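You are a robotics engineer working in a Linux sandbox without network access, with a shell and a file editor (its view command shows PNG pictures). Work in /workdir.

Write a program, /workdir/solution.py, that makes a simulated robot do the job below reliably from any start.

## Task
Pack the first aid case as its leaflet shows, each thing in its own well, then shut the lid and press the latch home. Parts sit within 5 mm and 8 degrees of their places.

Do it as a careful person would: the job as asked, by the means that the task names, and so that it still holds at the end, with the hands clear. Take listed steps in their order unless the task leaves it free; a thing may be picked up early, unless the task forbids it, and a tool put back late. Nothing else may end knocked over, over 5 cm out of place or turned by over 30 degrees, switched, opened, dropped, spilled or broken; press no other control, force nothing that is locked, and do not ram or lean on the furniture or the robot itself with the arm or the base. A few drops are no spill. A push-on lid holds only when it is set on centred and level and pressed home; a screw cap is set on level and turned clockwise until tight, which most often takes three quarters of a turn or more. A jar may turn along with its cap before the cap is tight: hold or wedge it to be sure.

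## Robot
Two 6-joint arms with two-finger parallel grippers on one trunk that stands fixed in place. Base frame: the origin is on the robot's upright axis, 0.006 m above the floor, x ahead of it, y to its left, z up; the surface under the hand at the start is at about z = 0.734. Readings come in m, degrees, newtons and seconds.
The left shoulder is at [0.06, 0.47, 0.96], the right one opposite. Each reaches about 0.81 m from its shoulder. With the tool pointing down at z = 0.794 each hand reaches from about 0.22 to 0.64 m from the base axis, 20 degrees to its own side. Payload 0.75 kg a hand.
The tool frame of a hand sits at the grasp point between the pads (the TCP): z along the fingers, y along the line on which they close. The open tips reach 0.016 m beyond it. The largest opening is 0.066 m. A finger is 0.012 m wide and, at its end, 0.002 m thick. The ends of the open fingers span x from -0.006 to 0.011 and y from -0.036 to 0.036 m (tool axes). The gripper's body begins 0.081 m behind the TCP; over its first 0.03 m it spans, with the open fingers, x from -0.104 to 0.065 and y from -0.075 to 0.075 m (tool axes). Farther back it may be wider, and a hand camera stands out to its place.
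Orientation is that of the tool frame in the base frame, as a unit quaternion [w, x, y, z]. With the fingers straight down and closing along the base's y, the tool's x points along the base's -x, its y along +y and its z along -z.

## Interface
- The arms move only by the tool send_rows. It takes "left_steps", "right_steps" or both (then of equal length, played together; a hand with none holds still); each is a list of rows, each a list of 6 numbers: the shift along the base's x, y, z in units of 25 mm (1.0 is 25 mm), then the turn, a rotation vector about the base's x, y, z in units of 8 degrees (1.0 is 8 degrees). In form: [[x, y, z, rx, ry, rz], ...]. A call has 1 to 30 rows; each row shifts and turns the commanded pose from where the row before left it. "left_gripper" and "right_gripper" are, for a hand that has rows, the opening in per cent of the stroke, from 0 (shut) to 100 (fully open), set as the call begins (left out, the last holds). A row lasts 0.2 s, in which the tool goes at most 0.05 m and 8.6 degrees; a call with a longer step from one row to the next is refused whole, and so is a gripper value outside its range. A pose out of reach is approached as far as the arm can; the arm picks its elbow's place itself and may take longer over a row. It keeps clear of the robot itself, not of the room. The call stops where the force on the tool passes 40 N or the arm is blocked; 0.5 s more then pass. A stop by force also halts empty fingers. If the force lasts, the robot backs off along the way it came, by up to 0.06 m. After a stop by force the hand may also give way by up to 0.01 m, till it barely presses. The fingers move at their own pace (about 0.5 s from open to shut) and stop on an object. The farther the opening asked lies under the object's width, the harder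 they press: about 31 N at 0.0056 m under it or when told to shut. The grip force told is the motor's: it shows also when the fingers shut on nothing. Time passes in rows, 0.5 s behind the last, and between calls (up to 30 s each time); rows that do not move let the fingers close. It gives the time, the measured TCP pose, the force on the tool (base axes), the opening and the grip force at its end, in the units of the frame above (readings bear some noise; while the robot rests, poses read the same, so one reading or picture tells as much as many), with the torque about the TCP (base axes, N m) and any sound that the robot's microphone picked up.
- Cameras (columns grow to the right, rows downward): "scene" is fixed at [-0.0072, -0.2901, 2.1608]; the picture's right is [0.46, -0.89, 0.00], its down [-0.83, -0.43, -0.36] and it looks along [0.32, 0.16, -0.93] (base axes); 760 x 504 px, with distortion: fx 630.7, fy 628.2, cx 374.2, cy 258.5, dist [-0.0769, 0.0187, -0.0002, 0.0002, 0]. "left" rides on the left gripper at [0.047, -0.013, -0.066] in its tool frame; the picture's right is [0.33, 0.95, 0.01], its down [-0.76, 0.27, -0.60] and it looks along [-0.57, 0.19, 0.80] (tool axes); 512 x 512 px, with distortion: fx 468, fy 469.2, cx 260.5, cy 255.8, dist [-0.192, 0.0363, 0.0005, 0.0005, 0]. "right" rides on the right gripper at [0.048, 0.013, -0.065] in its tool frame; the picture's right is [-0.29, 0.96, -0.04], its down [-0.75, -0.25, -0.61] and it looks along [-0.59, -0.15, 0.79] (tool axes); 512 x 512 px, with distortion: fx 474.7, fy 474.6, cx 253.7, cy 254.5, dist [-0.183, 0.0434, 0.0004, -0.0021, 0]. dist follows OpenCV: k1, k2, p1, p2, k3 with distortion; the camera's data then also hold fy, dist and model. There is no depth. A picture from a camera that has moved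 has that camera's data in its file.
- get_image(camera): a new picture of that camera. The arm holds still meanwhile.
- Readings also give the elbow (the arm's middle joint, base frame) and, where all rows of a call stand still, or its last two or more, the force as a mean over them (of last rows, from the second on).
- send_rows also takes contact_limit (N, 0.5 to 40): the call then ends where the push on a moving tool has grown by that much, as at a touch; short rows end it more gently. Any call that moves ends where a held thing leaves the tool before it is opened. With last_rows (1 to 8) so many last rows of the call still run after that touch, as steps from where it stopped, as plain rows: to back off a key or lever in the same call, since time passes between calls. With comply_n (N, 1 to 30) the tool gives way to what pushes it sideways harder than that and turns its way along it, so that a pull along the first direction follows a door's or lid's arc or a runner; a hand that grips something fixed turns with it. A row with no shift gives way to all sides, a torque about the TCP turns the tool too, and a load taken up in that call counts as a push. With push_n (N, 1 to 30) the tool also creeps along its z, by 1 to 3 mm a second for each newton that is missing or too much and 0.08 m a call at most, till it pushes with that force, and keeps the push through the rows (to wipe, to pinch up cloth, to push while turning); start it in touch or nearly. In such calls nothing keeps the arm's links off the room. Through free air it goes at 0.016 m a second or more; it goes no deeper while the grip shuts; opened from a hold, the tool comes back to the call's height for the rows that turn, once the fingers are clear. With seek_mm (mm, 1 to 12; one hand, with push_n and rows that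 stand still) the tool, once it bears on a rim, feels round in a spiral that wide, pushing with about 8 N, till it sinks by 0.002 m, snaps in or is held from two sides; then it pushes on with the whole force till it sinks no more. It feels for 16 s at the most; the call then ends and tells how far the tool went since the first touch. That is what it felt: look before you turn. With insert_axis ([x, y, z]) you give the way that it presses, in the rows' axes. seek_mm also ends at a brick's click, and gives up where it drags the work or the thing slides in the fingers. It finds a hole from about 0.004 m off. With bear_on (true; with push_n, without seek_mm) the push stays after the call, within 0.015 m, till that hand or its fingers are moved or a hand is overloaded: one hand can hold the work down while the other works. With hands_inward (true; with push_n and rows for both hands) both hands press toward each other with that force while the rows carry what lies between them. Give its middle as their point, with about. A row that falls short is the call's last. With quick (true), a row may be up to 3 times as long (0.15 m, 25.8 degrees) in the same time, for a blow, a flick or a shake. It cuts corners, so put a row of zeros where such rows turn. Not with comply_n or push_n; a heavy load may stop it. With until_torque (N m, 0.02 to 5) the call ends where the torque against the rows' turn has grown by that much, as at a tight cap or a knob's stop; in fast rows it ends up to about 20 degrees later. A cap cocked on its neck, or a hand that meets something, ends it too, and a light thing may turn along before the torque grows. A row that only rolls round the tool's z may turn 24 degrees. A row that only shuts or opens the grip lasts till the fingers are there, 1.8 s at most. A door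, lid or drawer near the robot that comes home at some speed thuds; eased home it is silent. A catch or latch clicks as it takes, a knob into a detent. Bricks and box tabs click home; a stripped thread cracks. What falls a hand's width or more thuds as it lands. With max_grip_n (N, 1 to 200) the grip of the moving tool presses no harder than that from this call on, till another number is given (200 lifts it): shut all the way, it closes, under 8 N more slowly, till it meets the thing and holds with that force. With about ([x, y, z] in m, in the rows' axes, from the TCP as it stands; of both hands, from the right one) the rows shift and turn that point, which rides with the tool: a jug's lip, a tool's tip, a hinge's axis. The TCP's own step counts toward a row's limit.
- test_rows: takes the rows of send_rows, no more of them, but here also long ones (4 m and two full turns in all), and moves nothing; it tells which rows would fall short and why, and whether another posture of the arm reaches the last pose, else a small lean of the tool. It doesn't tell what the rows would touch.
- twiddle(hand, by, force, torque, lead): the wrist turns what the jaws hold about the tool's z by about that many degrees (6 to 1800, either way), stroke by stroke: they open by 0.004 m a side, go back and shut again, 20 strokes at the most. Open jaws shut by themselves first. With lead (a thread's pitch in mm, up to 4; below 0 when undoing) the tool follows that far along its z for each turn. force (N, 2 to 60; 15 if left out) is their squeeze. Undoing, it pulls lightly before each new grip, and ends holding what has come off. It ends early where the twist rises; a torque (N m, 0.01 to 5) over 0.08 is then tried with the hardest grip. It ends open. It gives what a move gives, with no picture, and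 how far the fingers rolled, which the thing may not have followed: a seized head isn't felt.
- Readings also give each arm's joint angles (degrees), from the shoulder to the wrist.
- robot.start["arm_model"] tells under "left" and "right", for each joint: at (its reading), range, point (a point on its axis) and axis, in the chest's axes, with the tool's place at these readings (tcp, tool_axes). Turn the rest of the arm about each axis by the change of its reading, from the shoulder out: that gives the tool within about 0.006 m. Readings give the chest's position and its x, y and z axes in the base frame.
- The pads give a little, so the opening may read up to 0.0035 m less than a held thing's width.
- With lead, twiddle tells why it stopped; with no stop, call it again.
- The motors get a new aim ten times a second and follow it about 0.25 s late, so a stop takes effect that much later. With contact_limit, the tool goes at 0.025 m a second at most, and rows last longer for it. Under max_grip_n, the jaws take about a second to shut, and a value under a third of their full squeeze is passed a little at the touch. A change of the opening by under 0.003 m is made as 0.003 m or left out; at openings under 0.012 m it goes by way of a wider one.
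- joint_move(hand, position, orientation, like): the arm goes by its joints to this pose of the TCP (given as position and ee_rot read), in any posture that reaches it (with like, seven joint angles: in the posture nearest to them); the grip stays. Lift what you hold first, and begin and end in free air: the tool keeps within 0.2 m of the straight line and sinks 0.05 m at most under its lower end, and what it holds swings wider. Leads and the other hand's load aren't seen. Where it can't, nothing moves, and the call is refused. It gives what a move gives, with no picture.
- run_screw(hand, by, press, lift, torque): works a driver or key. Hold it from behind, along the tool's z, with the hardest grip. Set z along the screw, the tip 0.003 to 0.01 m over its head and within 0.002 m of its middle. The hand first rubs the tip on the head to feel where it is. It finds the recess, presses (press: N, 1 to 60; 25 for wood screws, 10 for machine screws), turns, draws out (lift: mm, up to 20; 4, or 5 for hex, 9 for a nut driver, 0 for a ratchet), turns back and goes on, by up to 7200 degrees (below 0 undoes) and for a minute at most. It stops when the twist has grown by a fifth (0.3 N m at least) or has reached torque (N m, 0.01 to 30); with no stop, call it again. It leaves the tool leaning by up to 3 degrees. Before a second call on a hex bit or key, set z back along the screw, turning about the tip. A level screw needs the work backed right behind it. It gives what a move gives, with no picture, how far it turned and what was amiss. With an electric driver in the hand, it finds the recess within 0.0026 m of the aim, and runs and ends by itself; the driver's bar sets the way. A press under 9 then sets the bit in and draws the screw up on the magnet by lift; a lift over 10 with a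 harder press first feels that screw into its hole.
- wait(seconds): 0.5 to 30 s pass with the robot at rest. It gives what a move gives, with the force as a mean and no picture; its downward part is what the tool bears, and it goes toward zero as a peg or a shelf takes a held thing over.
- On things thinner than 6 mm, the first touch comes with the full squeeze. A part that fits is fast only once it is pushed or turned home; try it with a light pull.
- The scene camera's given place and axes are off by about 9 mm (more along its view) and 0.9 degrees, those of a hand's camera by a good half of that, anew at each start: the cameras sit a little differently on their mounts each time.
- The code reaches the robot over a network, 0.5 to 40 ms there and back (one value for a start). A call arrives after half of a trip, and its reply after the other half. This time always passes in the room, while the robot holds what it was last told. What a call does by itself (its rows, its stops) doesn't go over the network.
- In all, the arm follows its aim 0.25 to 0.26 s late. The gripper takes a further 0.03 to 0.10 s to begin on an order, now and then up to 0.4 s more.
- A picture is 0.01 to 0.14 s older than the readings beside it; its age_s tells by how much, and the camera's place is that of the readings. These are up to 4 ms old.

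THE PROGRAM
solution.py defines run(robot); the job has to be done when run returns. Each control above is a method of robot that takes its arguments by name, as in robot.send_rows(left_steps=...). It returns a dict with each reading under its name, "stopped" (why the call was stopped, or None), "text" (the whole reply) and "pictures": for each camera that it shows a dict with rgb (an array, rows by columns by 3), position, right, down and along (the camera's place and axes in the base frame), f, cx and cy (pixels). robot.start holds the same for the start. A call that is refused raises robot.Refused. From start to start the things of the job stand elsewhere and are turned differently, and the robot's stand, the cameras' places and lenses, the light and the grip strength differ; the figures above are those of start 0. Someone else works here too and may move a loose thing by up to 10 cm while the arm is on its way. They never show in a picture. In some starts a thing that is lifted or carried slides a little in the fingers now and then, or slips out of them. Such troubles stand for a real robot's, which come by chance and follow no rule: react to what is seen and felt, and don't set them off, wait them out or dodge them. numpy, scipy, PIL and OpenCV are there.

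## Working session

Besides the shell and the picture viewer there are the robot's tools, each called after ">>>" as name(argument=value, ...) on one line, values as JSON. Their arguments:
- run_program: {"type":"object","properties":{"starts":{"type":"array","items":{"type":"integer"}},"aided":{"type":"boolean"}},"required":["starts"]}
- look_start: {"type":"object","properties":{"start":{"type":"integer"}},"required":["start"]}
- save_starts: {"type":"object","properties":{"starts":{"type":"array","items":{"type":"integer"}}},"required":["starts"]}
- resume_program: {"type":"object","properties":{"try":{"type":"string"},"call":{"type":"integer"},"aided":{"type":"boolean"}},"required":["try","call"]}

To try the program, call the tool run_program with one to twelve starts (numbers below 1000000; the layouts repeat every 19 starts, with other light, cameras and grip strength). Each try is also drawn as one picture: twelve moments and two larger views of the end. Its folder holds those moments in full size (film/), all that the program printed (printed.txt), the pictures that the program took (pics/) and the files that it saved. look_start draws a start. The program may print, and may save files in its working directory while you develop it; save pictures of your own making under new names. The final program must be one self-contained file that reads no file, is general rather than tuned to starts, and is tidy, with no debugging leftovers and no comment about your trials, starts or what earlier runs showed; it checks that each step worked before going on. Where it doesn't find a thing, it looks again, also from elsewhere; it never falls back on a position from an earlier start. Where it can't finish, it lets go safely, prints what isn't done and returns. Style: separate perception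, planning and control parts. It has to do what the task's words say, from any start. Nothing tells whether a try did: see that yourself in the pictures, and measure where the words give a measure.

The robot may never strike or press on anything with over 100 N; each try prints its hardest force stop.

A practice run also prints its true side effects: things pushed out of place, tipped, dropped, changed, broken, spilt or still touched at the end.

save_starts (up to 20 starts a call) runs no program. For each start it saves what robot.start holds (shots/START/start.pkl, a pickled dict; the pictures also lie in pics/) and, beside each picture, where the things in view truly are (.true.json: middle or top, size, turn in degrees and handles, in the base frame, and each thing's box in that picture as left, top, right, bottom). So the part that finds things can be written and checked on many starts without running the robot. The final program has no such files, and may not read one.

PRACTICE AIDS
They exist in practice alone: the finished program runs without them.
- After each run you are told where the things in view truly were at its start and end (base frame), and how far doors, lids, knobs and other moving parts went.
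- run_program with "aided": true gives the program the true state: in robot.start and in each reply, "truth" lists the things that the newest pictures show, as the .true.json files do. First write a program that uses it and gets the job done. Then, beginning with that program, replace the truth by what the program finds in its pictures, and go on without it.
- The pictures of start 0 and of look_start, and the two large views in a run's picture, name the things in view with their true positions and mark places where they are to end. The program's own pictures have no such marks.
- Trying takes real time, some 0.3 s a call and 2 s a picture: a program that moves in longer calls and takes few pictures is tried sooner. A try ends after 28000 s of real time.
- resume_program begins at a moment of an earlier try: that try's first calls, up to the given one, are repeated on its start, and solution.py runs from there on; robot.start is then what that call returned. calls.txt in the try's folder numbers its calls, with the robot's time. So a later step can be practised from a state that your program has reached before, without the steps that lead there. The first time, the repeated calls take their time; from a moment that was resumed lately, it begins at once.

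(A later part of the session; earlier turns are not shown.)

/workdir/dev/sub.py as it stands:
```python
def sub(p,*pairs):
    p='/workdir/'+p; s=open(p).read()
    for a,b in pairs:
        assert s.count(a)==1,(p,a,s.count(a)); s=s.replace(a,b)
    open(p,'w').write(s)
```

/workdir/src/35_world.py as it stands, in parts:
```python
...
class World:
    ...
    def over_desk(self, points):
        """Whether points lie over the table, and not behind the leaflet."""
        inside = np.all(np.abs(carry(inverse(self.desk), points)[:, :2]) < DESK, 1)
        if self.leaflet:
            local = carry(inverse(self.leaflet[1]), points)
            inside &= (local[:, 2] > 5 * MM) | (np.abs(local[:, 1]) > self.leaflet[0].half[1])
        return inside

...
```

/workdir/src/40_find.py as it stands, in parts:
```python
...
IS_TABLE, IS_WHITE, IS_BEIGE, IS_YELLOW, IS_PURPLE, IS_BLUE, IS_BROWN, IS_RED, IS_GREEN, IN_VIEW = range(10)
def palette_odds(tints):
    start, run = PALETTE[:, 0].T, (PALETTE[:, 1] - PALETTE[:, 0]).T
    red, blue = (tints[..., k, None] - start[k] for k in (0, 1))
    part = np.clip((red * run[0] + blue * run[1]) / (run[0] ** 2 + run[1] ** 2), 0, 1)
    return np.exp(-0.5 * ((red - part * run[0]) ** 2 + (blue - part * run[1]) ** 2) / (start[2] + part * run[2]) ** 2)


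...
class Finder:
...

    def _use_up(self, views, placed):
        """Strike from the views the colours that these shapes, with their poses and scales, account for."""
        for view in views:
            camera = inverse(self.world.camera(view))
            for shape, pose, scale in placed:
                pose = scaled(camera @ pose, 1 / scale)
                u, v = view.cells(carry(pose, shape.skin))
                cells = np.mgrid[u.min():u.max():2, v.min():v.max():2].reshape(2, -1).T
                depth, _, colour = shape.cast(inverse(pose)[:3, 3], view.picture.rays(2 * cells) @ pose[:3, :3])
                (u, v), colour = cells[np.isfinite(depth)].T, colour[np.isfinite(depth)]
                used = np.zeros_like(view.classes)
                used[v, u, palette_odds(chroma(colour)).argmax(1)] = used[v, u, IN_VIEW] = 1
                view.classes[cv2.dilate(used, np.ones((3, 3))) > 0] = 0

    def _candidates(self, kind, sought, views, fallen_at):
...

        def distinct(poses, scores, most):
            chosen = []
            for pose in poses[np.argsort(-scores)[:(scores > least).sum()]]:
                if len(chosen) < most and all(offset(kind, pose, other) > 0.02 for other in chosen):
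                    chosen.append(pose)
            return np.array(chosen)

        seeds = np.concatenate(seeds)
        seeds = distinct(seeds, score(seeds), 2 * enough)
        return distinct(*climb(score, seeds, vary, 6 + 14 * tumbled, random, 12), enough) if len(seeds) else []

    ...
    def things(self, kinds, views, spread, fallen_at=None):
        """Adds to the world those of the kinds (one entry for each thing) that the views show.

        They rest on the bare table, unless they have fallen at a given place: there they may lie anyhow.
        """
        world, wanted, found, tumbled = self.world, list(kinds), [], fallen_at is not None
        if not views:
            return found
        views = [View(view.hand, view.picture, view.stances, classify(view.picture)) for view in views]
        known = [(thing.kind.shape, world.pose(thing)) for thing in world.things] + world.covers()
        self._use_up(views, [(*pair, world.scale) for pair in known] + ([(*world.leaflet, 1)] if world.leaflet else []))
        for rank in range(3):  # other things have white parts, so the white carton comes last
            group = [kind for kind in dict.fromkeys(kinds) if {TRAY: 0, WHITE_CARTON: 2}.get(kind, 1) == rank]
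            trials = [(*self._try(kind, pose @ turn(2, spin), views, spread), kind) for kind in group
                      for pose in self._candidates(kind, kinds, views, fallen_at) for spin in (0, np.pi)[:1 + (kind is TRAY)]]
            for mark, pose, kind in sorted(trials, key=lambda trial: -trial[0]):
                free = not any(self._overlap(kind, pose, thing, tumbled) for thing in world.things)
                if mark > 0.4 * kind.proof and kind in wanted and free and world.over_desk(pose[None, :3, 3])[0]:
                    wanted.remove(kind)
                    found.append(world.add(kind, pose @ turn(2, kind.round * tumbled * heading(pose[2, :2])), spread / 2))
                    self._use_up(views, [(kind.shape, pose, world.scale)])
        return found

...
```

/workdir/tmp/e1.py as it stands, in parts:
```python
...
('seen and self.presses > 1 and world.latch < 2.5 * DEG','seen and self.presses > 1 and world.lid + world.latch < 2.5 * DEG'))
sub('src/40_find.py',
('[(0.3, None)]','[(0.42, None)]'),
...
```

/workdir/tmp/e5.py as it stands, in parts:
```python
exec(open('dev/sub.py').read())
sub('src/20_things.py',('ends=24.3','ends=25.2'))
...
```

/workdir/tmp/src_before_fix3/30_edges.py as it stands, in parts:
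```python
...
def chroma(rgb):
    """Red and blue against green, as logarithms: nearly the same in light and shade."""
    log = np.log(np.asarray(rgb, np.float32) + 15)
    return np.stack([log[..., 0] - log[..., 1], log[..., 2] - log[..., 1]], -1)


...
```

View /workdir/tmp/show.png

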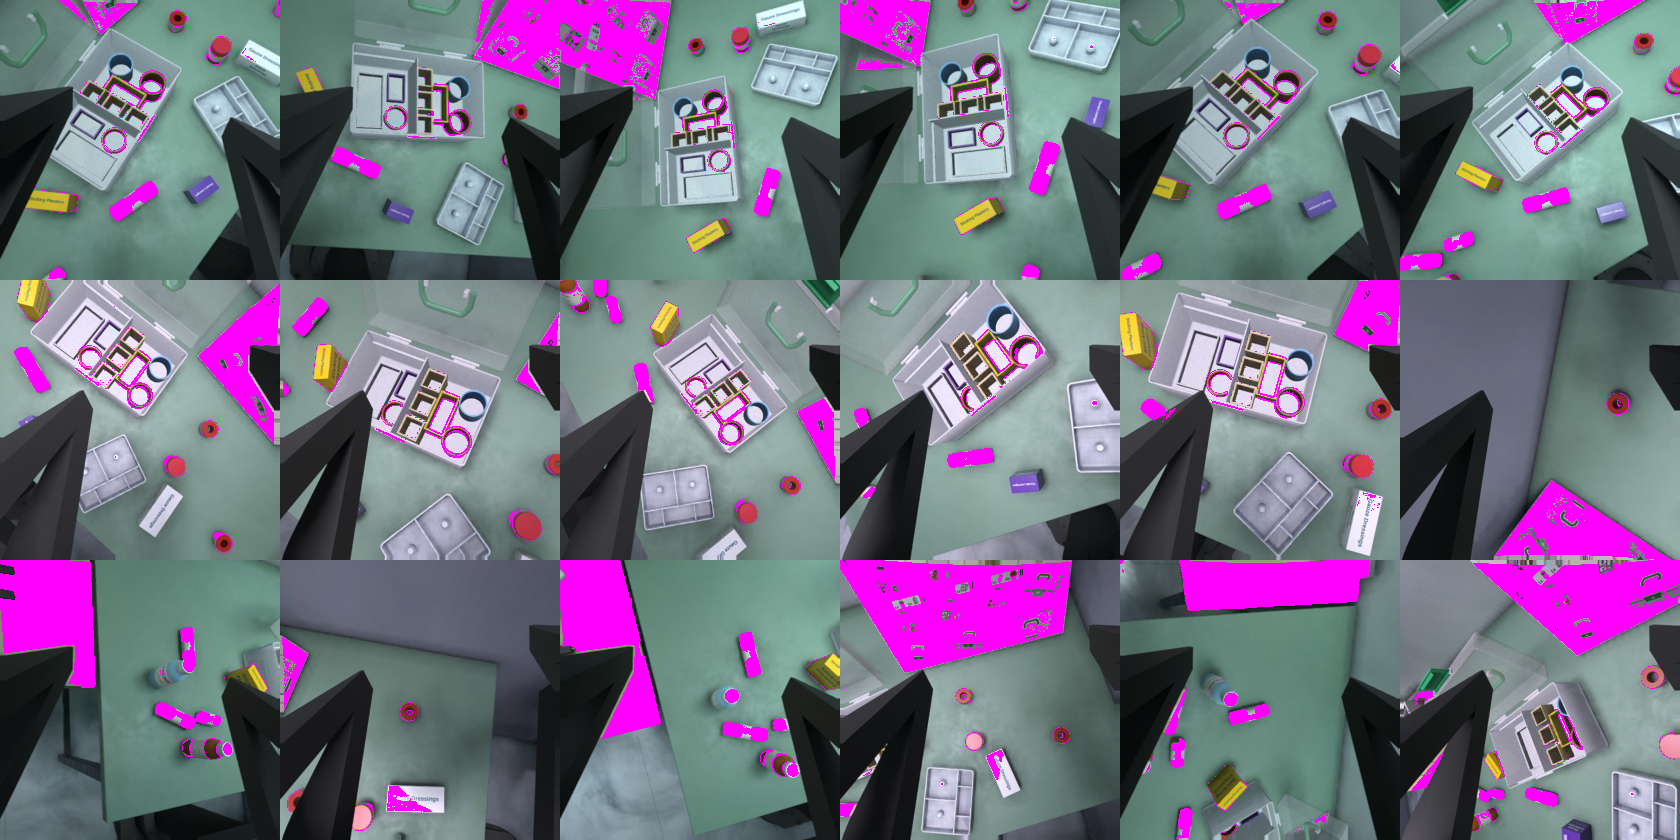

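```bash
cd /workdir && cat > tmp/e.py <<'EOF'
exec(open('dev/sub.py').read())
sub('src/40_find.py',('''    def _use_up(self, views, placed):''','''    def _use_up(self, views, placed, also=()):'''),
('''                used[v, u, palette_odds(chroma(colour)).argmax(1)] = used[v, u, IN_VIEW] = 1
''','''                for struck in (palette_odds(chroma(colour)).argmax(1), IN_VIEW, *also):
                    used[v, u, struck] = 1
'''),
('''        self._use_up(views, [(*pair, world.scale) for pair in known] + ([(*world.leaflet, 1)] if world.leaflet else []))
''','''        self._use_up(views, [(*pair, world.scale) for pair in known])
        if world.leaflet:
            self._use_up(views, [(*world.leaflet, 1)], (IS_WHITE, IS_BEIGE))
'''),
('''        seeds = np.concatenate(seeds)
''','''        seeds = np.concatenate(seeds)
        seeds = seeds[world.over_desk(seeds[:, :3, 3])]
'''))
EOF
python3 tmp/e.py; ls runs | grep "^04[3-8]" | tr '\n' ' '; (python3 dev/t_find.py runs/060_start381[45] runs/048_* > tmp/a.txt &  python3 dev/t_find.py runs/043_* runs/044_* > tmp/b.txt; wait); cat tmp/a.txt tmp/b.txt
```

```text
043_start199 043_start200 043_start201 043_start202 043_start203 043_start204 044_start205 044_start206 044_start207 044_start208 044_start213 044_start218 045_start226 045_start233 045_start236 045_start237 045_start242 045_start244 046_start226 047_start226 048_start1011 048_start1012 048_start1015 048_start1016 048_start1017 048_start1024 060_start3814 19 found 13 27 wrong [] long:45 long:47 short:48 | bad yello:53 tray:45 tray:43
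060_start3815 18 found 13 27 wrong [] sali:41 long:46 short:46 | bad yello:48 yello:45 yello:43
048_start1011 16 found 13 23 wrong [] pot:33 long:40 reel:41 | bad purpl:57 purpl:55 yello:47
048_start1012 17 found 13 22 wrong [] long:44 reel:45 long:46 | bad purpl:45 tray:44 short:40
048_start1015 16 found 12 23 wrong [] long:-1 pot:30 sali:39 | bad yello:44 tray:41 tray:41
048_start1016 18 found 13 28 wrong [] short:36 sali:44 long:45 | bad yello:47 yello:47 tray:41
048_start1017 17 found 12 26 wrong [] long:-1 long:43 short:46 | bad yello:46 yello:46 tray:43
048_start1024 18 found 12 29 wrong [] anti:-1 reel:30 sali:40 | bad yello:51 yello:51 purpl:44
043_start199 20 found 13 28 wrong [] short:39 long:48 reel:50 | bad yello:51 yello:51 tray:41
043_start200 17 found 13 25 wrong [] sali:39 long:39 long:41 | bad yello:55 yello:55 tray:41
043_start201 18 found 13 26 wrong [] sali:35 long:45 reel:46 | bad yello:45 yello:44 tray:39
043_start202 19 found 12 27 wrong [] anti:4 pot:29 yello:34 | bad purpl:44 tray:42 tray:41
043_start203 19 found 13 29 wrong [] pot:39 yello:44 long:46 | bad tray:43 tray:42 tray:39
043_start204 18 found 13 29 wrong [] tray:45 long:46 sali:47 | bad yello:53 yello:53 purpl:44
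044_start205 19 found 13 28 wrong [] long:41 short:45 purpl:47 | bad yello:45 yello:44 tray:40
044_start206 17 found 12 27 wrong [] purpl:-1 sali:36 reel:43 | bad yello:45 yello:45 tray:39
044_start207 17 found 12 27 wrong [] anti:-1 reel:39 purpl:46 | bad yello:52 yello:48 purpl:41
044_start208 19 found 13 26 wrong [] reel:38 short:48 long:51 | bad yello:55 purpl:53 purpl:53
044_start213 18 found 13 24 wrong [] pot:28 sali:41 reel:45 | bad purpl:56 purpl:56 yello:51
044_start218 19 found 13 26 wrong [] pot:42 long:49 short:49 | bad purpl:51 yello:48 tray:44
```

>>> run_program(starts=[3812,3815,3816,3804,3805,3808,3809], aided=true)

```text
start 3812: the program ran to its end; ended at 1935 s after 801 calls; force stops 0; side effects: none; picture: runs/061_start3812/film.png
truly, at the start (base frame, m): first aid case middle [0.469, -0.17, 0.78], turned -89.0 degrees; white dressing carton middle [0.503, -0.454, 0.75], turned 107.0 degrees; purple lozenge carton middle [0.3, 0.036, 0.757], turned 166.0 degrees; yellow plaster carton middle [0.47, 0.261, 0.77], turned 10.0 degrees; small saline bottle middle [0.594, 0.16, 0.79], turned -122.0 degrees; small antiseptic bottle middle [0.612, -0.116, 0.79], turned 146.0 degrees; red balm pot middle [0.591, -0.292, 0.754], turned 76.0 degrees; long crepe bandage middle [0.283, -0.155, 0.746]; long crepe bandage middle [0.564, 0.033, 0.746]; long crepe bandage middle [0.348, 0.256, 0.746]; lift out tray middle [0.334, -0.397, 0.746], turned -94.0 degrees; short crepe bandage middle [0.351, -0.632, 0.745]; plaster tape reel middle [0.374, 0.206, 0.746], turned -126.0 degrees; plaster tape reel middle [0.529, -0.605, 0.746], turned 57.0 degrees; green latch middle [0.622, -0.168, 0.996], turned to 70.0 degrees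 (shut 0.0, open 80.0); case lid middle [0.608, -0.168, 0.899], turned to 110.0 degrees (shut 0.0, open 110.0)
truly, at the end (base frame, m): first aid case middle [0.368, -0.166, 0.78], turned -89.0 degrees; white dressing carton middle [0.363, -0.077, 0.755], turned -89.0 degrees; yellow plaster carton middle [0.367, -0.221, 0.776], turned 91.0 degrees; small saline bottle middle [0.404, -0.267, 0.796], turned 133.0 degrees; small antiseptic bottle middle [0.328, -0.268, 0.796], turned 13.0 degrees; red balm pot middle [0.33, -0.13, 0.76], turned -126.0 degrees; long crepe bandage middle [0.315, -0.183, 0.786]; long crepe bandage middle [0.416, -0.183, 0.786]; long crepe bandage middle [0.365, -0.182, 0.786]; lift out tray middle [0.365, -0.097, 0.81], turned -89.0 degrees; short crepe bandage middle [0.367, -0.137, 0.812]; plaster tape reel middle [0.328, -0.078, 0.813], turned 123.0 degrees; plaster tape reel middle [0.401, -0.076, 0.813], turned 150.0 degrees; green case handle middle [0.389, -0.167, 0.874], turned to -0.0 degrees (shut 0.0, open 90.0); case lid middle [0.365, -0.166, 0.859], turned to -0.0 degrees (shut 0.0, open 110.0); green latch middle [0.28, -0.167, 0.825], turned to -0.0 degrees (shut 0.0, open 80.0)
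truly, parts that move: green latch turns from 0 (shut) to 80 (open) degrees: 70 at the start, -0 to 70.1 on the way, -0 at the end; case lid turns from 0 (shut) to 110 (open) degrees: 110 at the start, -0 to 110 on the way, -0 at the end; green case handle turns from 0 (shut) to 90 (open) degrees: 0 at the start, 0 to 0.2 on the way, -0 at the end
118:the white dressing carton is not where it should b@['seize', 'straddle'] | DONE 801 338

start 3815: the program ran to its end; ended at 1640 s after 675 calls; force stops 0; side effects: none; picture: runs/061_start3815/film.png
truly, at the start (base frame, m): first aid case middle [0.558, -0.021, 0.786], turned -80.0 degrees; white dressing carton middle [0.398, -0.338, 0.757], turned 99.0 degrees; purple lozenge carton middle [0.33, -0.031, 0.764], turned -13.0 degrees; yellow plaster carton middle [0.516, 0.164, 0.777], turned 126.0 degrees; small saline bottle middle [0.512, 0.406, 0.797], turned -160.0 degrees; small antiseptic bottle middle [0.358, 0.326, 0.797], turned -73.0 degrees; red balm pot middle [0.486, -0.292, 0.762], turned -32.0 degrees; long crepe bandage middle [0.595, 0.321, 0.754]; long crepe bandage middle [0.41, 0.068, 0.754]; long crepe bandage middle [0.43, 0.37, 0.754]; lift out tray middle [0.368, -0.194, 0.754], turned -109.0 degrees; short crepe bandage middle [0.425, 0.272, 0.752]; plaster tape reel middle [0.446, -0.501, 0.753], turned -155.0 degrees; plaster tape reel middle [0.604, -0.292, 0.753], turned -92.0 degrees; case lid middle [0.692, 0.003, 0.904], turned to 110.0 degrees (shut 0.0, open 110.0); green latch middle [0.706, 0.006, 0.999], turned to 70.0 degrees (shut 0.0, open 80.0)
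truly, at the end (base frame, m): first aid case middle [0.404, -0.043, 0.786], turned -103.0 degrees; white dressing carton middle [0.42, 0.042, 0.763], turned -103.0 degrees; yellow plaster carton middle [0.39, -0.096, 0.783], turned 77.0 degrees; small saline bottle middle [0.415, -0.149, 0.802], turned 58.0 degrees; small antiseptic bottle middle [0.341, -0.132, 0.802], turned 128.0 degrees; red balm pot middle [0.376, -0.001, 0.767], turned -83.0 degrees; long crepe bandage middle [0.399, -0.058, 0.793]; long crepe bandage middle [0.448, -0.071, 0.793]; long crepe bandage middle [0.349, -0.047, 0.793]; lift out tray middle [0.417, 0.024, 0.816], turned -103.0 degrees; short crepe bandage middle [0.411, -0.012, 0.818]; plaster tape reel middle [0.457, 0.033, 0.819], turned 12.0 degrees; plaster tape reel middle [0.386, 0.051, 0.819], turned -49.0 degrees
truly, parts that move: case lid turns from 0 (shut) to 110 (open) degrees: 110 at the start, -0 to 110 on the way, -0 at the end; green latch turns from 0 (shut) to 80 (open) degrees: 70 at the start, -0 to 70 on the way, -0 at the end; green case handle turns from 0 (shut) to 90 (open) degrees: 0 at the start, 0 to 0.1 on the way, -0 at the end
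125:the lift out tray is not where it should be@['seize', 'straddle'] | 245:stopped in row 7 (right hand): the held thing left@['follow', '_send'] | 246:the red balm pot is not where it should be@['inspect_load'] | DONE | pot 261.2,169.5,14.4/0.0! 675 362

start 3816: the program ran to its end; ended at 1637 s after 701 calls; force stops 0; side effects: none; picture: runs/061_start3816/film.png
truly, at the start (base frame, m): first aid case middle [0.515, -0.041, 0.783], turned 4.0 degrees; white dressing carton middle [0.355, -0.528, 0.755], turned 4.0 degrees; purple lozenge carton middle [0.268, -0.502, 0.761], turned 180.0 degrees; yellow plaster carton middle [0.469, 0.212, 0.774], turned 108.0 degrees; small saline bottle middle [0.493, 0.135, 0.793], turned 74.0 degrees; small antiseptic bottle middle [0.639, 0.375, 0.793], turned 161.0 degrees; red balm pot middle [0.68, 0.171, 0.759], turned -15.0 degrees; long crepe bandage middle [0.325, 0.137, 0.751]; long crepe bandage middle [0.608, 0.257, 0.751]; long crepe bandage middle [0.503, 0.354, 0.751]; lift out tray middle [0.359, -0.284, 0.751], turned -8.0 degrees; short crepe bandage middle [0.378, 0.276, 0.749]; plaster tape reel middle [0.456, -0.333, 0.75], turned -41.0 degrees; plaster tape reel middle [0.533, -0.405, 0.75], turned 86.0 degrees; green latch middle [0.504, 0.106, 0.992], turned to 70.0 degrees (shut 0.0, open 80.0); case lid middle [0.505, 0.093, 0.898], turned to 110.0 degrees (shut 0.0, open 110.0)
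truly, at the end (base frame, m): first aid case middle [0.402, 0.032, 0.783], turned -9.0 degrees; white dressing carton middle [0.317, 0.043, 0.76], turned -9.0 degrees; purple lozenge carton middle [0.372, 0.065, 0.766], turned 171.0 degrees; yellow plaster carton middle [0.454, 0.023, 0.779], turned -9.0 degrees; small saline bottle middle [0.503, 0.052, 0.798], turned -70.0 degrees; small antiseptic bottle middle [0.492, -0.023, 0.798], turned 176.0 degrees; long crepe bandage middle [0.418, 0.028, 0.789]; long crepe bandage middle [0.41, -0.021, 0.789]; long crepe bandage middle [0.425, 0.076, 0.789]; lift out tray middle [0.336, 0.04, 0.812], turned -9.0 degrees; short crepe bandage middle [0.37, 0.033, 0.814]; plaster tape reel middle [0.322, 0.078, 0.815], turned 78.0 degrees; plaster tape reel middle [0.312, 0.009, 0.815], turned -114.0 degrees
truly, parts that move: green latch turns from 0 (shut) to 80 (open) degrees: 70 at the start, -0 to 70 on the way, -0 at the end; case lid turns from 0 (shut) to 110 (open) degrees: 110 at the start, -0 to 110 on the way, -0 at the end; green case handle turns from 0 (shut) to 90 (open) degrees: 0 at the start, 0 to 0.1 on the way, -0 at the end
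202:the purple lozenge carton is not where it should b@['seize', 'straddle'] | DONE | purpl -14.1,-576.5,-6.5/9.0! 701 308

start 3804: the program ran to its end; ended at 1776 s after 794 calls; force stops 0; side effects: none; picture: runs/061_start3804/film.png
truly, at the start (base frame, m): first aid case middle [0.541, 0.026, 0.791], turned 31.0 degrees; white dressing carton middle [0.384, -0.484, 0.762], turned -38.0 degrees; purple lozenge carton middle [0.574, -0.18, 0.769], turned 24.0 degrees; yellow plaster carton middle [0.701, 0.265, 0.782], turned 159.0 degrees; small saline bottle middle [0.324, -0.093, 0.802], turned -4.0 degrees; small antiseptic bottle middle [0.362, 0.365, 0.802], turned -36.0 degrees; red balm pot middle [0.351, 0.012, 0.766], turned -167.0 degrees; long crepe bandage middle [0.436, 0.248, 0.759]; long crepe bandage middle [0.558, 0.361, 0.759]; long crepe bandage middle [0.299, 0.143, 0.759]; lift out tray middle [0.365, -0.288, 0.758], turned -2.0 degrees; short crepe bandage middle [0.552, -0.308, 0.757]; plaster tape reel middle [0.507, -0.503, 0.758], turned -165.0 degrees; plaster tape reel middle [0.481, 0.398, 0.758], turned 123.0 degrees; green latch middle [0.463, 0.156, 1.006], turned to 70.0 degrees (shut 0.0, open 80.0); case lid middle [0.47, 0.144, 0.91], turned to 110.0 degrees (shut 0.0, open 110.0)
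truly, at the end (base frame, m): first aid case middle [0.45, 0.039, 0.791], turned 8.0 degrees; yellow plaster carton middle [0.506, 0.043, 0.788], turned -172.0 degrees; small saline bottle middle [0.546, 0.089, 0.807], turned 68.0 degrees; small antiseptic bottle middle [0.555, 0.013, 0.807], turned 77.0 degrees; red balm pot middle [0.419, -0.001, 0.772], turned -36.0 degrees; long crepe bandage middle [0.467, 0.04, 0.797]; long crepe bandage middle [0.46, 0.088, 0.797]; long crepe bandage middle [0.472, -0.011, 0.797]; lift out tray middle [0.384, 0.026, 0.821], turned 8.0 degrees; short crepe bandage middle [0.424, 0.031, 0.823]; plaster tape reel middle [0.36, 0.059, 0.825], turned -11.0 degrees; plaster tape reel middle [0.37, -0.013, 0.825], turned -22.0 degrees
truly, parts that move: green latch turns from 0 (shut) to 80 (open) degrees: 70 at the start, -0 to 70 on the way, -0 at the end; case lid turns from 0 (shut) to 110 (open) degrees: 110 at the start, -0 to 110 on the way, -0 at the end; green case handle turns from 0 (shut) to 90 (open) degrees: 0 at the start, 0 to 0.1 on the way, -0 at the end
73:the red balm pot is not where it should be@['seize', 'straddle'] | 214:something is in the hand's way@['place', 'settle'] | 351:something is in the hand's way@['place', 'settle'] | DONE | white 3.3,1.9,24.4/12.0! | yello -3.6,0.6,36.3/3.0! 794 575

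start 3805: the program ran to its end; ended at 1554 s after 649 calls; force stops 0; side effects: none; picture: runs/061_start3805/film.png
truly, at the start (base frame, m): first aid case middle [0.523, -0.054, 0.791], turned -49.0 degrees; white dressing carton middle [0.396, -0.459, 0.762], turned -29.0 degrees; purple lozenge carton middle [0.321, -0.151, 0.768], turned 38.0 degrees; yellow plaster carton middle [0.448, 0.415, 0.782], turned -80.0 degrees; small saline bottle middle [0.485, 0.227, 0.802], turned -166.0 degrees; small antiseptic bottle middle [0.322, -0.02, 0.802], turned -94.0 degrees; red balm pot middle [0.54, -0.362, 0.766], turned -119.0 degrees; long crepe bandage middle [0.572, 0.285, 0.758]; long crepe bandage middle [0.32, 0.139, 0.758]; long crepe bandage middle [0.444, 0.16, 0.758]; lift out tray middle [0.376, -0.291, 0.758], turned -99.0 degrees; short crepe bandage middle [0.345, 0.285, 0.756]; plaster tape reel middle [0.534, -0.284, 0.757], turned 63.0 degrees; plaster tape reel middle [0.515, -0.56, 0.757], turned -106.0 degrees; green latch middle [0.639, 0.047, 1.009], turned to 70.0 degrees (shut 0.0, open 80.0); case lid middle [0.628, 0.038, 0.911], turned to 110.0 degrees (shut 0.0, open 110.0)
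truly, at the end (base frame, m): first aid case middle [0.451, -0.058, 0.791], turned -49.0 degrees; yellow plaster carton middle [0.486, -0.103, 0.787], turned -49.0 degrees; small saline bottle middle [0.546, -0.112, 0.807], turned -100.0 degrees; small antiseptic bottle middle [0.487, -0.162, 0.807], turned 149.0 degrees; long crepe bandage middle [0.421, -0.104, 0.797]; long crepe bandage middle [0.46, -0.072, 0.797]; long crepe bandage middle [0.499, -0.04, 0.797]; lift out tray middle [0.403, -0.008, 0.821], turned -49.0 degrees; short crepe bandage middle [0.427, -0.035, 0.824]; plaster tape reel middle [0.363, -0.017, 0.825], turned 55.0 degrees; plaster tape reel middle [0.418, 0.031, 0.825], turned 75.0 degrees
truly, parts that move: green latch turns from 0 (shut) to 80 (open) degrees: 70 at the start, -0 to 70 on the way, -0 at the end; case lid turns from 0 (shut) to 110 (open) degrees: 110 at the start, -0 to 110 on the way, -0 at the end; green case handle turns from 0 (shut) to 90 (open) degrees: 0 at the start, 0 to 0.1 on the way, -0 at the end
118:stopped in row 12 (right hand): the held thing lef@['follow', '_send'] | 119:the white dressing carton is not where it should b@['inspect_load'] | DONE | white 357.3,-301.6,12.0/20.0! | white 14.8,-5.2,14.0/1.0! 649 304

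start 3808: the program ran to its end; ended at 1573 s after 643 calls; force stops 0; side effects: none; picture: runs/061_start3808/film.png
truly, at the start (base frame, m): first aid case middle [0.524, 0.003, 0.788], turned -30.0 degrees; white dressing carton middle [0.44, -0.376, 0.759], turned -61.0 degrees; purple lozenge carton middle [0.565, -0.389, 0.766], turned 99.0 degrees; yellow plaster carton middle [0.342, 0.222, 0.779], turned -1.0 degrees; small saline bottle middle [0.574, 0.33, 0.798], turned -157.0 degrees; small antiseptic bottle middle [0.419, 0.555, 0.798], turned 23.0 degrees; red balm pot middle [0.67, 0.206, 0.764], turned -114.0 degrees; long crepe bandage middle [0.478, 0.252, 0.756]; long crepe bandage middle [0.276, 0.437, 0.756]; long crepe bandage middle [0.401, 0.339, 0.756]; lift out tray middle [0.411, -0.217, 0.756], turned -62.0 degrees; plaster tape reel middle [0.309, -0.148, 0.755], turned 52.0 degrees; plaster tape reel middle [0.573, 0.231, 0.755], turned 13.0 degrees; green latch middle [0.597, 0.129, 0.995], turned to 70.0 degrees (shut 0.0, open 80.0); case lid middle [0.59, 0.117, 0.901], turned to 110.0 degrees (shut 0.0, open 110.0)
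truly, at the end (base frame, m): first aid case middle [0.444, -0.018, 0.788], turned -19.0 degrees; white dressing carton middle [0.363, 0.007, 0.764], turned 161.0 degrees; yellow plaster carton middle [0.494, -0.037, 0.784], turned 161.0 degrees; small saline bottle middle [0.548, -0.017, 0.803], turned -80.0 degrees; small antiseptic bottle middle [0.523, -0.087, 0.803], turned 73.0 degrees; long crepe bandage middle [0.441, -0.071, 0.793]; long crepe bandage middle [0.458, -0.025, 0.793]; long crepe bandage middle [0.474, 0.02, 0.793]; lift out tray middle [0.383, 0.001, 0.816], turned -19.0 degrees; short crepe bandage middle [0.417, -0.007, 0.818]; plaster tape reel middle [0.355, -0.027, 0.82], turned 6.0 degrees; plaster tape reel middle [0.377, 0.04, 0.82], turned 29.0 degrees
truly, parts that move: green latch turns from 0 (shut) to 80 (open) degrees: 70 at the start, 0 to 70 on the way, -0 at the end; case lid turns from 0 (shut) to 110 (open) degrees: 110 at the start, -0 to 110 on the way, -0 at the end; green case handle turns from 0 (shut) to 90 (open) degrees: 0 at the start, 0 to 0 on the way, -0 at the end
DONE 643 301

start 3809: the program ran to its end; ended at 1665 s after 650 calls; force stops 0; side effects: none; picture: runs/061_start3809/film.png
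truly, at the start (base frame, m): first aid case middle [0.383, -0.036, 0.788], turned -84.0 degrees; white dressing carton middle [0.445, -0.48, 0.76], turned -93.0 degrees; purple lozenge carton middle [0.532, 0.147, 0.766], turned -60.0 degrees; yellow plaster carton middle [0.45, 0.154, 0.779], turned 7.0 degrees; small saline bottle middle [0.357, 0.341, 0.799], turned 20.0 degrees; small antiseptic bottle middle [0.309, 0.277, 0.799], turned -44.0 degrees; red balm pot middle [0.6, -0.239, 0.764], turned -158.0 degrees; long crepe bandage middle [0.54, 0.38, 0.756]; long crepe bandage middle [0.447, 0.335, 0.756]; long crepe bandage middle [0.646, 0.238, 0.756]; lift out tray middle [0.383, -0.276, 0.756], turned -82.0 degrees; short crepe bandage middle [0.624, -0.053, 0.754]; plaster tape reel middle [0.359, 0.166, 0.755], turned 178.0 degrees; plaster tape reel middle [0.567, -0.475, 0.755], turned 95.0 degrees; green latch middle [0.531, -0.02, 1.0], turned to 70.0 degrees (shut 0.0, open 80.0); case lid middle [0.518, -0.021, 0.905], turned to 110.0 degrees (shut 0.0, open 110.0)
truly, at the end (base frame, m): first aid case middle [0.399, -0.249, 0.788], turned -104.0 degrees; white dressing carton middle [0.419, -0.162, 0.765], turned 76.0 degrees; purple lozenge carton middle [0.434, -0.22, 0.771], turned -104.0 degrees; yellow plaster carton middle [0.382, -0.3, 0.785], turned 76.0 degrees; small saline bottle middle [0.408, -0.353, 0.804], turned 78.0 degrees; small antiseptic bottle middle [0.335, -0.335, 0.804], turned 36.0 degrees; red balm pot middle [0.372, -0.205, 0.769], turned -113.0 degrees; long crepe bandage middle [0.393, -0.264, 0.794]; long crepe bandage middle [0.44, -0.275, 0.794]; long crepe bandage middle [0.345, -0.251, 0.794]; lift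 out tray middle [0.414, -0.183, 0.818], turned -104.0 degrees; short crepe bandage middle [0.406, -0.221, 0.819]; plaster tape reel middle [0.453, -0.172, 0.821], turned -40.0 degrees; plaster tape reel middle [0.383, -0.155, 0.821], turned -169.0 degrees; green case handle middle [0.419, -0.255, 0.88], turned to -0.0 degrees (shut 0.0, open 90.0); case lid middle [0.396, -0.248, 0.865], turned to -0.0 degrees (shut 0.0, open 110.0)
truly, parts that move: green latch turns from 0 (shut) to 80 (open) degrees: 70 at the start, -0 to 80 on the way, -0 at the end; case lid turns from 0 (shut) to 110 (open) degrees: 110 at the start, -0 to 110 on the way, -0 at the end; green case handle turns from 0 (shut) to 90 (open) degrees: 0 at the start, 0 to 0.1 on the way, -0 at the end
DONE 650 311
```

```bash
cd /workdir; for d in runs/061_*; do echo "== $d"; grep "DONE.*TRUE" $d/log.txt | sed 's/.*TRUE //' | cut -c1-60 | tr '\n' '|'; echo; done
```

```text
== runs/061_start3804
white 3.3,1.9,24.4/12.0! Setback("something is in the hand's|white -0.8,1.4,-1.6/0.0 ''|purpl 1.2,-0.7,-1.3/1.0 ''|pot -0.8,0.3,-0.8/0.0 ''|yello -3.6,0.6,36.3/3.0! Setback("something is in the hand's|yello 0.3,-0.9,-0.7/0.0 ''|long 0.4,0.1,-1.3/0.0 ''|long 0.7,1.5,-1.3/0.0 ''|long -1.5,0.3,-1.3/0.0 ''|sali 0.9,-0.4,-1.5/0.0 ''|anti -0.7,0.0,-1.5/0.0 ''|tray -0.7,0.4,0.2/0.0 ''|short 1.9,-1.6,-0.3/0.9 ''|reel 1.0,-0.7,1.1/0.0 ''|reel 0.9,-0.2,1.1/0.0 ''|
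== runs/061_start3805
white 357.3,-301.6,12.0/20.0! Setback('stopped in row 12 (ri|white 14.8,-5.2,14.0/1.0! ''|purpl 0.2,-0.6,-0.8/1.0 ''|pot 0.6,-0.8,-1.3/0.0 ''|yello -0.4,-0.9,-1.4/0.0 ''|long 0.7,-0.5,-2.2/0.0 ''|long -0.1,0.6,-2.2/0.0 ''|long -2.2,0.2,-2.2/0.0 ''|sali 0.5,0.2,-1.6/0.0 ''|anti -1.1,0.2,-1.6/0.0 ''|tray -0.8,-0.5,-0.0/0.0 ''|short -2.7,0.4,0.5/0.2 ''|reel -0.9,0.4,0.9/0.0 ''|reel -0.6,0.3,0.9/0.0 ''|
== runs/061_start3808
white 1.5,0.1,-1.8/0.0 ''|purpl 0.6,-0.3,-1.2/0.0 ''|pot -0.1,0.2,-0.9/0.0 ''|yello -1.3,0.8,-1.2/0.0 ''|long 0.3,0.3,-2.4/0.0 ''|long -0.2,0.8,-2.4/0.0 ''|long -1.6,0.9,-2.4/0.0 ''|sali 0.6,0.5,-1.3/0.0 ''|anti -1.2,0.1,-1.3/0.0 ''|tray 1.1,0.9,-0.1/0.0 ''|short -2.2,3.5,0.3/0.9 ''|reel 0.1,-0.4,1.7/0.0 ''|reel 1.1,-0.3,1.7/0.0 ''|
== runs/061_start3809
white -0.1,1.6,-1.2/0.0 ''|purpl -0.8,-1.2,-1.8/0.0 ''|pot 0.9,-0.8,-1.4/0.0 ''|yello 1.3,-0.8,-1.0/0.0 ''|long -0.1,-0.1,-2.4/0.0 ''|long 0.3,0.3,-2.4/0.0 ''|long -1.2,0.1,-2.4/0.0 ''|sali 1.9,0.3,-1.5/0.0 ''|anti -0.8,-1.8,-1.5/0.0 ''|tray -0.9,1.3,0.4/0.0 ''|reel 1.4,-0.4,1.4/0.0 ''|reel -1.0,0.1,1.4/0.0 ''|short 2.9,2.9,1.0/1.8 ''|short 1.9,2.6,-0.0/3.7 ''|
== runs/061_start3812
white 1.2,-0.5,-1.8/0.0 ''|purpl -1.5,-0.4,-1.6/0.0 ''|pot -0.7,-0.4,-1.1/0.0 ''|yello -1.4,-0.0,-1.2/1.0 ''|long 1.4,0.2,-1.8/0.0 ''|long -0.5,-0.3,-1.8/0.0 ''|long -0.4,0.1,-1.8/0.0 ''|sali -0.4,-1.6,-1.2/0.0 ''|anti -0.7,-1.0,-1.2/0.0 ''|tray -1.0,0.2,0.4/0.0 ''|short 1.4,1.3,0.6/2.1 ''|reel -1.0,0.4,1.0/0.0 ''|reel -1.3,1.3,1.0/0.0 ''|
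== runs/061_start3815
white 1.3,-0.9,-0.4/0.0 ''|purpl -1.2,0.9,-1.1/0.0 ''|pot 261.2,169.5,14.4/0.0! Setback('stopped in row 7 (right h|pot -0.2,-0.6,-0.6/0.0 ''|yello -1.3,-0.0,-0.4/0.0 ''|long 0.4,1.3,-0.9/0.0 ''|long -1.2,0.2,-0.9/0.0 ''|long -0.9,-0.4,-0.9/0.0 ''|sali -0.4,-0.9,-1.1/0.0 ''|anti -0.3,-0.5,-1.1/0.0 ''|tray -1.1,-0.5,0.7/0.0 ''|short -2.5,2.0,-0.2/0.8 ''|reel 0.3,0.4,0.2/0.0 ''|reel -0.3,0.1,0.2/0.0 ''|
== runs/061_start3816
white 1.4,0.4,-1.0/0.0 ''|purpl -14.1,-576.5,-6.5/9.0! Setback('the purple lozenge car|purpl -0.1,-0.2,-1.5/0.0 ''|pot -0.9,-1.4,-1.1/0.0 ''|yello -1.6,2.1,-1.6/0.0 ''|long -1.0,1.0,-1.9/0.0 ''|long -0.3,0.3,-1.9/0.0 ''|long 0.3,0.4,-1.9/0.0 ''|sali -1.8,0.9,-1.9/0.0 ''|anti -0.9,0.1,-1.9/0.0 ''|tray -0.8,0.4,0.1/0.0 ''|short -2.6,-1.6,0.1/0.8 ''|reel -1.1,-0.3,0.5/0.0 ''|reel -0.2,1.3,0.5/0.0 ''|
```

```bash
cd /workdir && grep -n "MOVE\|SETBACK" runs/061_start3804/log.txt | cut -c1-130 | head -40; cat dev/lg.sh
```

```text
40:[66] MOVE pot l spot c1 grip (2.2 3.9 19.0 | 79.9 -138.4 15.9) cpu 186
50:[73] SETBACK the red balm pot is not where it should be ['carry_out', 'pick', 'seize', 'straddle']
58:[87] MOVE pot r spot c2 grip (-3.8 -0.7 19.6 | -176.5 -15.4 -23.2) cpu 355
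97:[109] MOVE long l spot c4 grip (-9.3 -0.0 25.1 | -0.0 97.5 -0.0) cpu 358
132:[136] MOVE sali r spot c1 grip (-3.9 2.2 53.1 | 165.3 -44.3 32.9) cpu 360
169:[160] MOVE case r spot c2 grip (-128.2 20.0 86.1 | -116.4 -116.4 -20.5) cpu 363
187:[176] MOVE case r spot c1 grip (-6.2 -4.3 68.7 | -116.4 -116.4 -20.5) cpu 446
206:[192] MOVE white r seat c7 grip (0.0 17.3 20.9 | 124.7 -124.7 5.4) cpu 449
248:[214] SETBACK something is in the hand's way ['carry_out', 'place', 'settle']
280:[229] MOVE white r seat c7 grip (-0.0 17.2 20.9 | 124.7 -124.7 5.4) cpu 456
329:[254] MOVE purpl r seat c6 grip (-0.0 3.9 22.1 | 119.3 -119.3 15.7) cpu 461
386:[281] MOVE pot r seat c3 grip (-4.3 -2.5 18.4 | -161.1 -43.2 -43.2) cpu 468
438:[306] MOVE yello l spot c18 grip (4.0 -2.4 35.0 | -86.7 -128.7 14.4) cpu 472
476:[331] MOVE yello r seat c3 grip (0.0 31.2 34.4 | 110.4 -110.4 29.6) cpu 476
517:[351] SETBACK something is in the hand's way ['carry_out', 'place', 'settle']
552:[367] MOVE yello r seat c2 grip (0.0 6.0 32.4 | 97.5 -97.5 45.5) cpu 482
618:[400] MOVE long l seat c5 grip (-7.8 0.0 44.1 | 170.4 -0.0 57.9) cpu 492
692:[448] MOVE long l seat c10 grip (-8.8 0.0 42.7 | 0.0 105.0 -0.0) cpu 507
756:[492] MOVE long l spot c13 grip (-8.0 -0.0 -25.1 | -0.0 112.5 0.0) cpu 519
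791:[517] MOVE long l seat c5 grip (-5.2 0.0 46.5 | 0.0 135.0 0.0) cpu 523
859:[564] MOVE sali r seat c2 grip (-3.9 4.7 50.2 | 131.1 -61.1 64.7) cpu 532
916:[595] MOVE anti l seat c1 grip (-5.5 0.0 51.7 | 170.4 -0.0 57.9) cpu 537
972:[626] MOVE tray r seat c1 grip (-3.4 0.0 23.8 | 179.3 -0.0 15.7) cpu 541
1035:[657] MOVE short r seat c9 grip (-8.9 0.0 -6.3 | -100.0 -0.0 -149.7) cpu 547
1096:[693] MOVE reel r seat c1 grip (4.1 -4.9 17.7 | -67.2 -144.2 -13.4) cpu 554
1148:[717] MOVE reel l seat c2 grip (-0.9 5.0 18.4 | 129.9 -109.0 17.1) cpu 558
#!/bin/bash
# lg.sh DIR from to [kind]: compact log between two calls
awk -v a=$2 -v b=$3 -v k="$4" '{n=substr($1,2)+0; if(n>=a&&n<=b&&$2!="PIC"&&($3!="sc"||$2==k)) print}' /workdir/runs/$1/log.txt | sed -E 's/ \| [-0-9. ]+ F / F/; s/  +/ /g; s/\. / /g; s/\.\]/]/; s/\[ /[/; s/w 0\.0/w/' | cut -c1-130
```

```bash
cd /workdir && grep -n "MOVE\|SETBACK" runs/061_start3805/log.txt | cut -c1-130 | head -8; dev/lg.sh 061_start3805 135 200 white | head -70
```

```text
40:[67] MOVE anti r spot c1 grip (4.3 1.6 54.0 | 27.4 -155.4 5.4) cpu 112
78:[91] MOVE case r spot c2 grip (-6.3 0.3 71.7 | -116.4 116.4 20.5) cpu 116
96:[107] MOVE white r seat c7 grip (0.0 26.7 21.5 | -127.3 -127.3 0.0) cpu 180
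114:[118] SETBACK stopped in row 12 (right hand): the held thing left the tool; the commanded pose is now the measured one ['carry
123:[119] SETBACK the white dressing carton is not where it should be ['inspect_load']
131:[133] MOVE white r seat c8 grip (0.0 12.6 21.7 | 124.7 124.7 -5.4) cpu 189
242:[179] MOVE purpl r seat c5 grip (0.0 3.9 27.4 | 119.3 -119.3 15.7) cpu 206
297:[206] MOVE pot r seat c4 grip (0.0 -4.5 19.3 | -114.9 -114.9 -22.9) cpu 213
[135] white sc 0.40 col 0.99 sh 1.00 n 263 sur 1.9
[136] grip r 62.8 -> 62.8 0.1 
[137] move r straddle by 52.6 -12.2 -50.2 miss 1.0 1.1 0.2 F[-9 -4 2] w628 
[138] move r straddle by -1.0 -1.0 -20.2 miss -1.0 0.4 0.7 F[2 1 4] w628 
[139] white sc 0.36 col 1.00 sh 0.86 n 122 sur 3.5
[140] move r settle by -2.0 2.5 -23.9 miss 1.5 -1.7 0.2 F[3 0 5] w628 
[141] move r settle by -1.5 1.7 -0.2 miss -0.4 0.2 0.6 F[12 5 -6] w628 
[142] grip r -21.2 -> 45.2 6.4 
[143] move r withdraw by -30.0 -0.0 52.0 miss -0.0 0.1 -0.3 F[12 6 -6] w452 
[144] white sc 0.25 col 1.00 sh 0.96 n 148 sur 3.2
[144] white sc 0.26 col 1.00 sh 0.98 n 147 sur 3.2
[144] white sc 0.25 col 1.00 sh 0.96 n 148 sur 3.2
[144] load shift (-0.5 0.3 -0.6 | 6.3 -2.2 -0.9)
[146] move r place by -59.5 285.3 -4.7 miss -1.2 0.4 1.4 F[-10 -14 1] w452 
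[147] white sc 0.15 col 0.99 sh 0.96 n 143 sur 0.9
[147] white sc 0.16 col 0.99 sh 0.95 n 136 sur 1.6
[147] white sc 0.15 col 0.99 sh 0.96 n 143 sur 1.1
[147] white sc 0.17 col 0.99 sh 0.95 n 137 sur 2.1
[147] load shift (-0.0 0.1 0.2 | -0.0 0.0 -0.0)
[149] white sc 0.46 col 0.80 sh 0.46 n 152 sur 4.1
[149] white sc 0.21 col 0.84 sh 0.56 n 158 sur 2.2
[149] white sc 0.36 col 0.82 sh 0.49 n 129 sur 3.8
[149] witness shift -3.9 7.2 -15.5 | 1.5 -2.1 1.5
[151] move r place by -3.2 -4.8 11.6 miss 1.2 2.0 -0.4 F[5 5 -6] w452 
[152] white sc 0.05 col 0.99 sh 0.99 n 175 sur 1.6
[152] white sc 0.18 col 0.99 sh 1.00 n 166 sur 2.5
[152] white sc 0.05 col 0.99 sh 0.99 n 175 sur 1.7
[152] white sc 0.21 col 0.99 sh 1.00 n 149 sur 2.0
[152] load shift (3.3 -0.1 4.3 | -1.0 -12.4 0.8)
[154] white sc 0.06 col 0.85 sh 0.53 n 107 sur 2.7
[154] white sc 0.13 col 0.83 sh 0.51 n 83 sur 3.8
[154] white sc 0.09 col 0.82 sh 0.51 n 113 sur 3.4
[154] white sc 0.21 col 0.83 sh 0.29 n 84 sur 4.3
[154] witness shift -6.2 3.5 -22.5 | -18.0 0.9 2.5
[156] move r place by -10.1 -10.2 19.7 miss 0.3 0.9 -0.3 F[13 15 -3] w452 
[157] white sc 0.07 col 0.99 sh 0.94 n 152 sur 1.7
[157] white sc 0.22 col 0.99 sh 0.91 n 169 sur 3.0
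[157] white sc 0.07 col 0.99 sh 0.94 n 152 sur 1.8
[157] white sc 0.13 col 0.99 sh 0.96 n 153 sur 2.9
[157] load shift (0.0 0.0 -0.0 | 0.0 -0.0 -0.1)
[159] white sc 0.26 col 0.90 sh 0.46 n 108 sur 4.5
[159] white sc 0.34 col 0.88 sh 0.45 n 107 sur 4.1
[159] white sc 0.27 col 0.87 sh 0.45 n 107 sur 4.4
[159] witness shift -4.4 -15.6 -18.9 | -5.8 2.8 -2.0
[161] move r place by 3.7 5.5 -1.4 miss 0.3 -0.2 -0.9 F[11 15 -2] w45 
[162] move r place by 0.0 0.8 0.3 miss -0.2 -0.2 -0.9 F[10 14 -2] w45 
[163] white sc 0.18 col 1.00 sh 0.73 n 88 sur 3.1
[163] white sc 0.18 col 1.00 sh 0.68 n 85 sur 3.3
[163] white sc 0.17 col 1.00 sh 0.73 n 88 sur 3.1
[163] white sc 0.17 col 1.00 sh 0.70 n 87 sur 3.1
[163] load shift (0.0 0.0 -0.0 | 0.0 -0.0 -0.0)
[165] white sc 0.43 col 0.99 sh 0.09 n 70 sur 2.7
[165] white sc 0.43 col 1.00 sh 0.06 n 68 sur 2.5
[165] white sc 0.43 col 0.99 sh 0.08 n 67 sur 3.3
[165] witness shift -3.9 -4.5 -6.7 | -2.5 -2.1 1.1
[166] move r settle by 5.0 -4.5 6.1 miss -0.1 0.4 -0.2 F[8 12 -3] w45 
[167] move r lower by 0.1 -0.4 -20.3 miss 0.2 0.2 1.4 F[1 1 5] w45 
[168] white sc 0.19 col 1.00 sh 0.69 n 81 sur 0.6
[168] white sc 0.19 col 1.00 sh 0.69 n 81 sur 1.0
[168] white sc 0.19 col 1.00 sh 0.69 n 81 sur 0.6
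[168] white sc 0.20 col 1.00 sh 0.67 n 78 sur 2.1
[168] load shift (6.2 0.8 6.5 | 0.1 -5.0 0.9)
[168] release at -1.1 2.4 -4.1 5.0 tilt 17.1
[169] grip r 60.8 -> 61.0 0.0 
[171] move r let_go by 1.6 -2.5 24.8 miss 0.2 1.0 1.4 F[1 1 -7] w61 
[172] move r withdraw by 0.0 -0.0 20.0 miss 1.4 0.4 0.8 F[1 -0 -7] w61 
[173] grip r 66.0 -> 66.0 0.1 
[175] suppose 1 0.39 -1.5 -2.8 0.1 0.9
[175] suppose 1 0.51 -3.5 -5.3 7.4 4.0
[177] suppose 2 0.32 -0.6 -3.7 -1.5 2.5
```

```bash
cd /workdir && dev/lg.sh 061_start3804 203 215 white; dev/lg.sh 061_start3804 340 352 yello
```

```text
[203] white sc 0.85 col 0.98 sh 0.75 n 84 sur 0.9
[203] white sc 0.85 col 0.98 sh 0.75 n 84 sur 0.6
[203] white sc 0.85 col 0.98 sh 0.75 n 84 sur 0.9
[203] load shift (-0.9 -0.1 1.1 | -0.5 -0.2 0.0)
[205] move r place by -17.1 481.7 33.0 miss 1.1 0.0 0.6 F[-15 -17 0] w429 
[206] white sc 0.61 col 0.99 sh 0.74 n 82 sur 3.2
[206] white sc 0.61 col 0.99 sh 0.74 n 80 sur 1.3
[206] white sc 0.61 col 0.99 sh 0.74 n 82 sur 3.2
[206] load shift (-0.1 0.1 1.5 | 0.1 -3.6 0.2)
[206] witness shift 0.0 0.0 0.0 | 0.0 0.0 0.0
[207] move r place by -0.9 -0.4 0.7 miss -0.7 -0.0 0.6 F[-1 -2 4] w429 
[208] white sc 0.69 col 0.99 sh 0.75 n 73 sur 1.1
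[208] white sc 0.69 col 0.99 sh 0.75 n 73 sur 0.3
[208] white sc 0.69 col 0.99 sh 0.75 n 73 sur 1.1
[208] load shift (-0.1 -0.1 0.5 | -0.0 -0.7 -0.2)
[208] witness shift 0.0 0.0 0.0 | 0.0 0.0 0.0
[209] move r place by -3.1 -0.6 -13.8 miss 0.5 0.2 0.3 F[17 18 -3] w429 
[210] move r place by -0.8 -0.3 -6.2 miss -1.4 -0.3 -1.7 F[-2 -4 3] w429 
[211] white sc 0.59 col 0.99 sh 0.74 n 70 sur 0.1
[211] white sc 0.59 col 0.99 sh 0.74 n 70 sur 0.1
[211] white sc 0.59 col 0.99 sh 0.74 n 70 sur 0.1
[211] load shift (-0.0 -0.0 0.0 | 0.0 0.0 0.0)
[211] witness shift 0.0 0.0 0.0 | 0.0 0.0 0.0
[212] move r settle by 1.4 0.3 1.7 miss 1.1 1.1 4.3 F[-12 -15 0] w429 
[213] move r settle by -1.1 -1.1 -4.3 miss -1.5 -0.9 -4.0 F[-14 -15 1] w429 
[214] move r settle by 1.5 0.9 4.0 miss 2.7 2.9 7.0 F[10 12 -4] w429 
[214] DONE white r seat c7 [6.9 2.7 31.5 / 11.6] TRUE white 3.3,1.9,24.4/12.0! Setback("something is in the hand's way")
[214] SETBACK something is in the hand's way ['carry_out', 'place', 'settle']
[215] white sc 0.60 col 0.99 sh 0.76 n 73 sur 0.9
[215] white sc 0.60 col 0.99 sh 0.76 n 73 sur 0.3
[215] white sc 0.60 col 0.99 sh 0.76 n 73 sur 0.9
[215] load shift (-0.1 -0.1 0.3 | -0.1 -0.5 -0.2)
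[340] grip r -37.2 -> 27.8 7.3 
[341] move r withdraw by 0.1 0.0 30.0 miss 0.5 -0.6 -1.7 F[-0 0 -8] w278 
[342] yello sc 0.67 col 0.77 sh 0.92 n 64 sur 0.6
[342] yello sc 0.67 col 0.78 sh 0.92 n 64 sur 0.4
[342] yello sc 0.67 col 0.77 sh 0.92 n 64 sur 0.6
[342] load shift (-0.8 -0.1 0.3 | -0.4 0.6 -0.2)
[344] move r place by 242.0 62.8 44.0 miss 0.0 0.9 0.9 F[-20 -14 -1] w278 
[345] yello sc 0.74 col 0.70 sh 0.92 n 69 sur 0.3
[345] yello sc 0.74 col 0.69 sh 0.92 n 69 sur 0.1
[345] yello sc 0.74 col 0.70 sh 0.92 n 69 sur 0.3
[345] load shift (-0.0 -0.0 0.0 | -0.0 0.4 0.1)
[345] witness shift 0.0 0.0 0.0 | 0.0 0.0 0.0
[346] move r place by -9.6 8.6 -18.8 miss -0.1 -0.4 -1.7 F[26 19 -1] w278 
[347] move r place by -0.9 1.3 -6.4 miss -1.4 -0.4 -4.1 F[6 4 3] w278 
[348] yello sc 0.81 col 0.64 sh 0.92 n 69 sur 0.1
[348] yello sc 0.81 col 0.64 sh 0.92 n 69 sur 0.1
[348] yello sc 0.81 col 0.64 sh 0.92 n 69 sur 0.1
[348] load shift (-0.1 -0.0 0.1 | 0.1 -0.1 0.0)
[350] yello sc 0.50 col 0.44 sh 1.00 n 235 sur 1.4
[350] yello sc 0.51 col 0.44 sh 1.00 n 246 sur 0.9
[350] yello sc 0.49 col 0.43 sh 1.00 n 238 sur 1.9
[350] witness shift -0.0 -0.5 0.2 | -0.3 0.1 -0.0
[351] move r settle by 1.4 0.5 3.4 miss 2.4 2.6 10.1 F[10 9 -4] w278 
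[351] DONE yello r seat c3 [1.3 2.6 49.7 / 3.7] TRUE yello -3.6,0.6,36.3/3.0! Setback("something is in the hand's way")
[351] SETBACK something is in the hand's way ['carry_out', 'place', 'settle']
[352] yello sc 0.76 col 0.67 sh 0.92 n 69 sur 0.4
[352] yello sc 0.76 col 0.67 sh 0.92 n 69 sur 0.2
[352] yello sc 0.75 col 0.67 sh 0.92 n 69 sur 0.4
[352] load shift (0.0 -0.0 0.2 | 0.0 0.2 -0.0)
```

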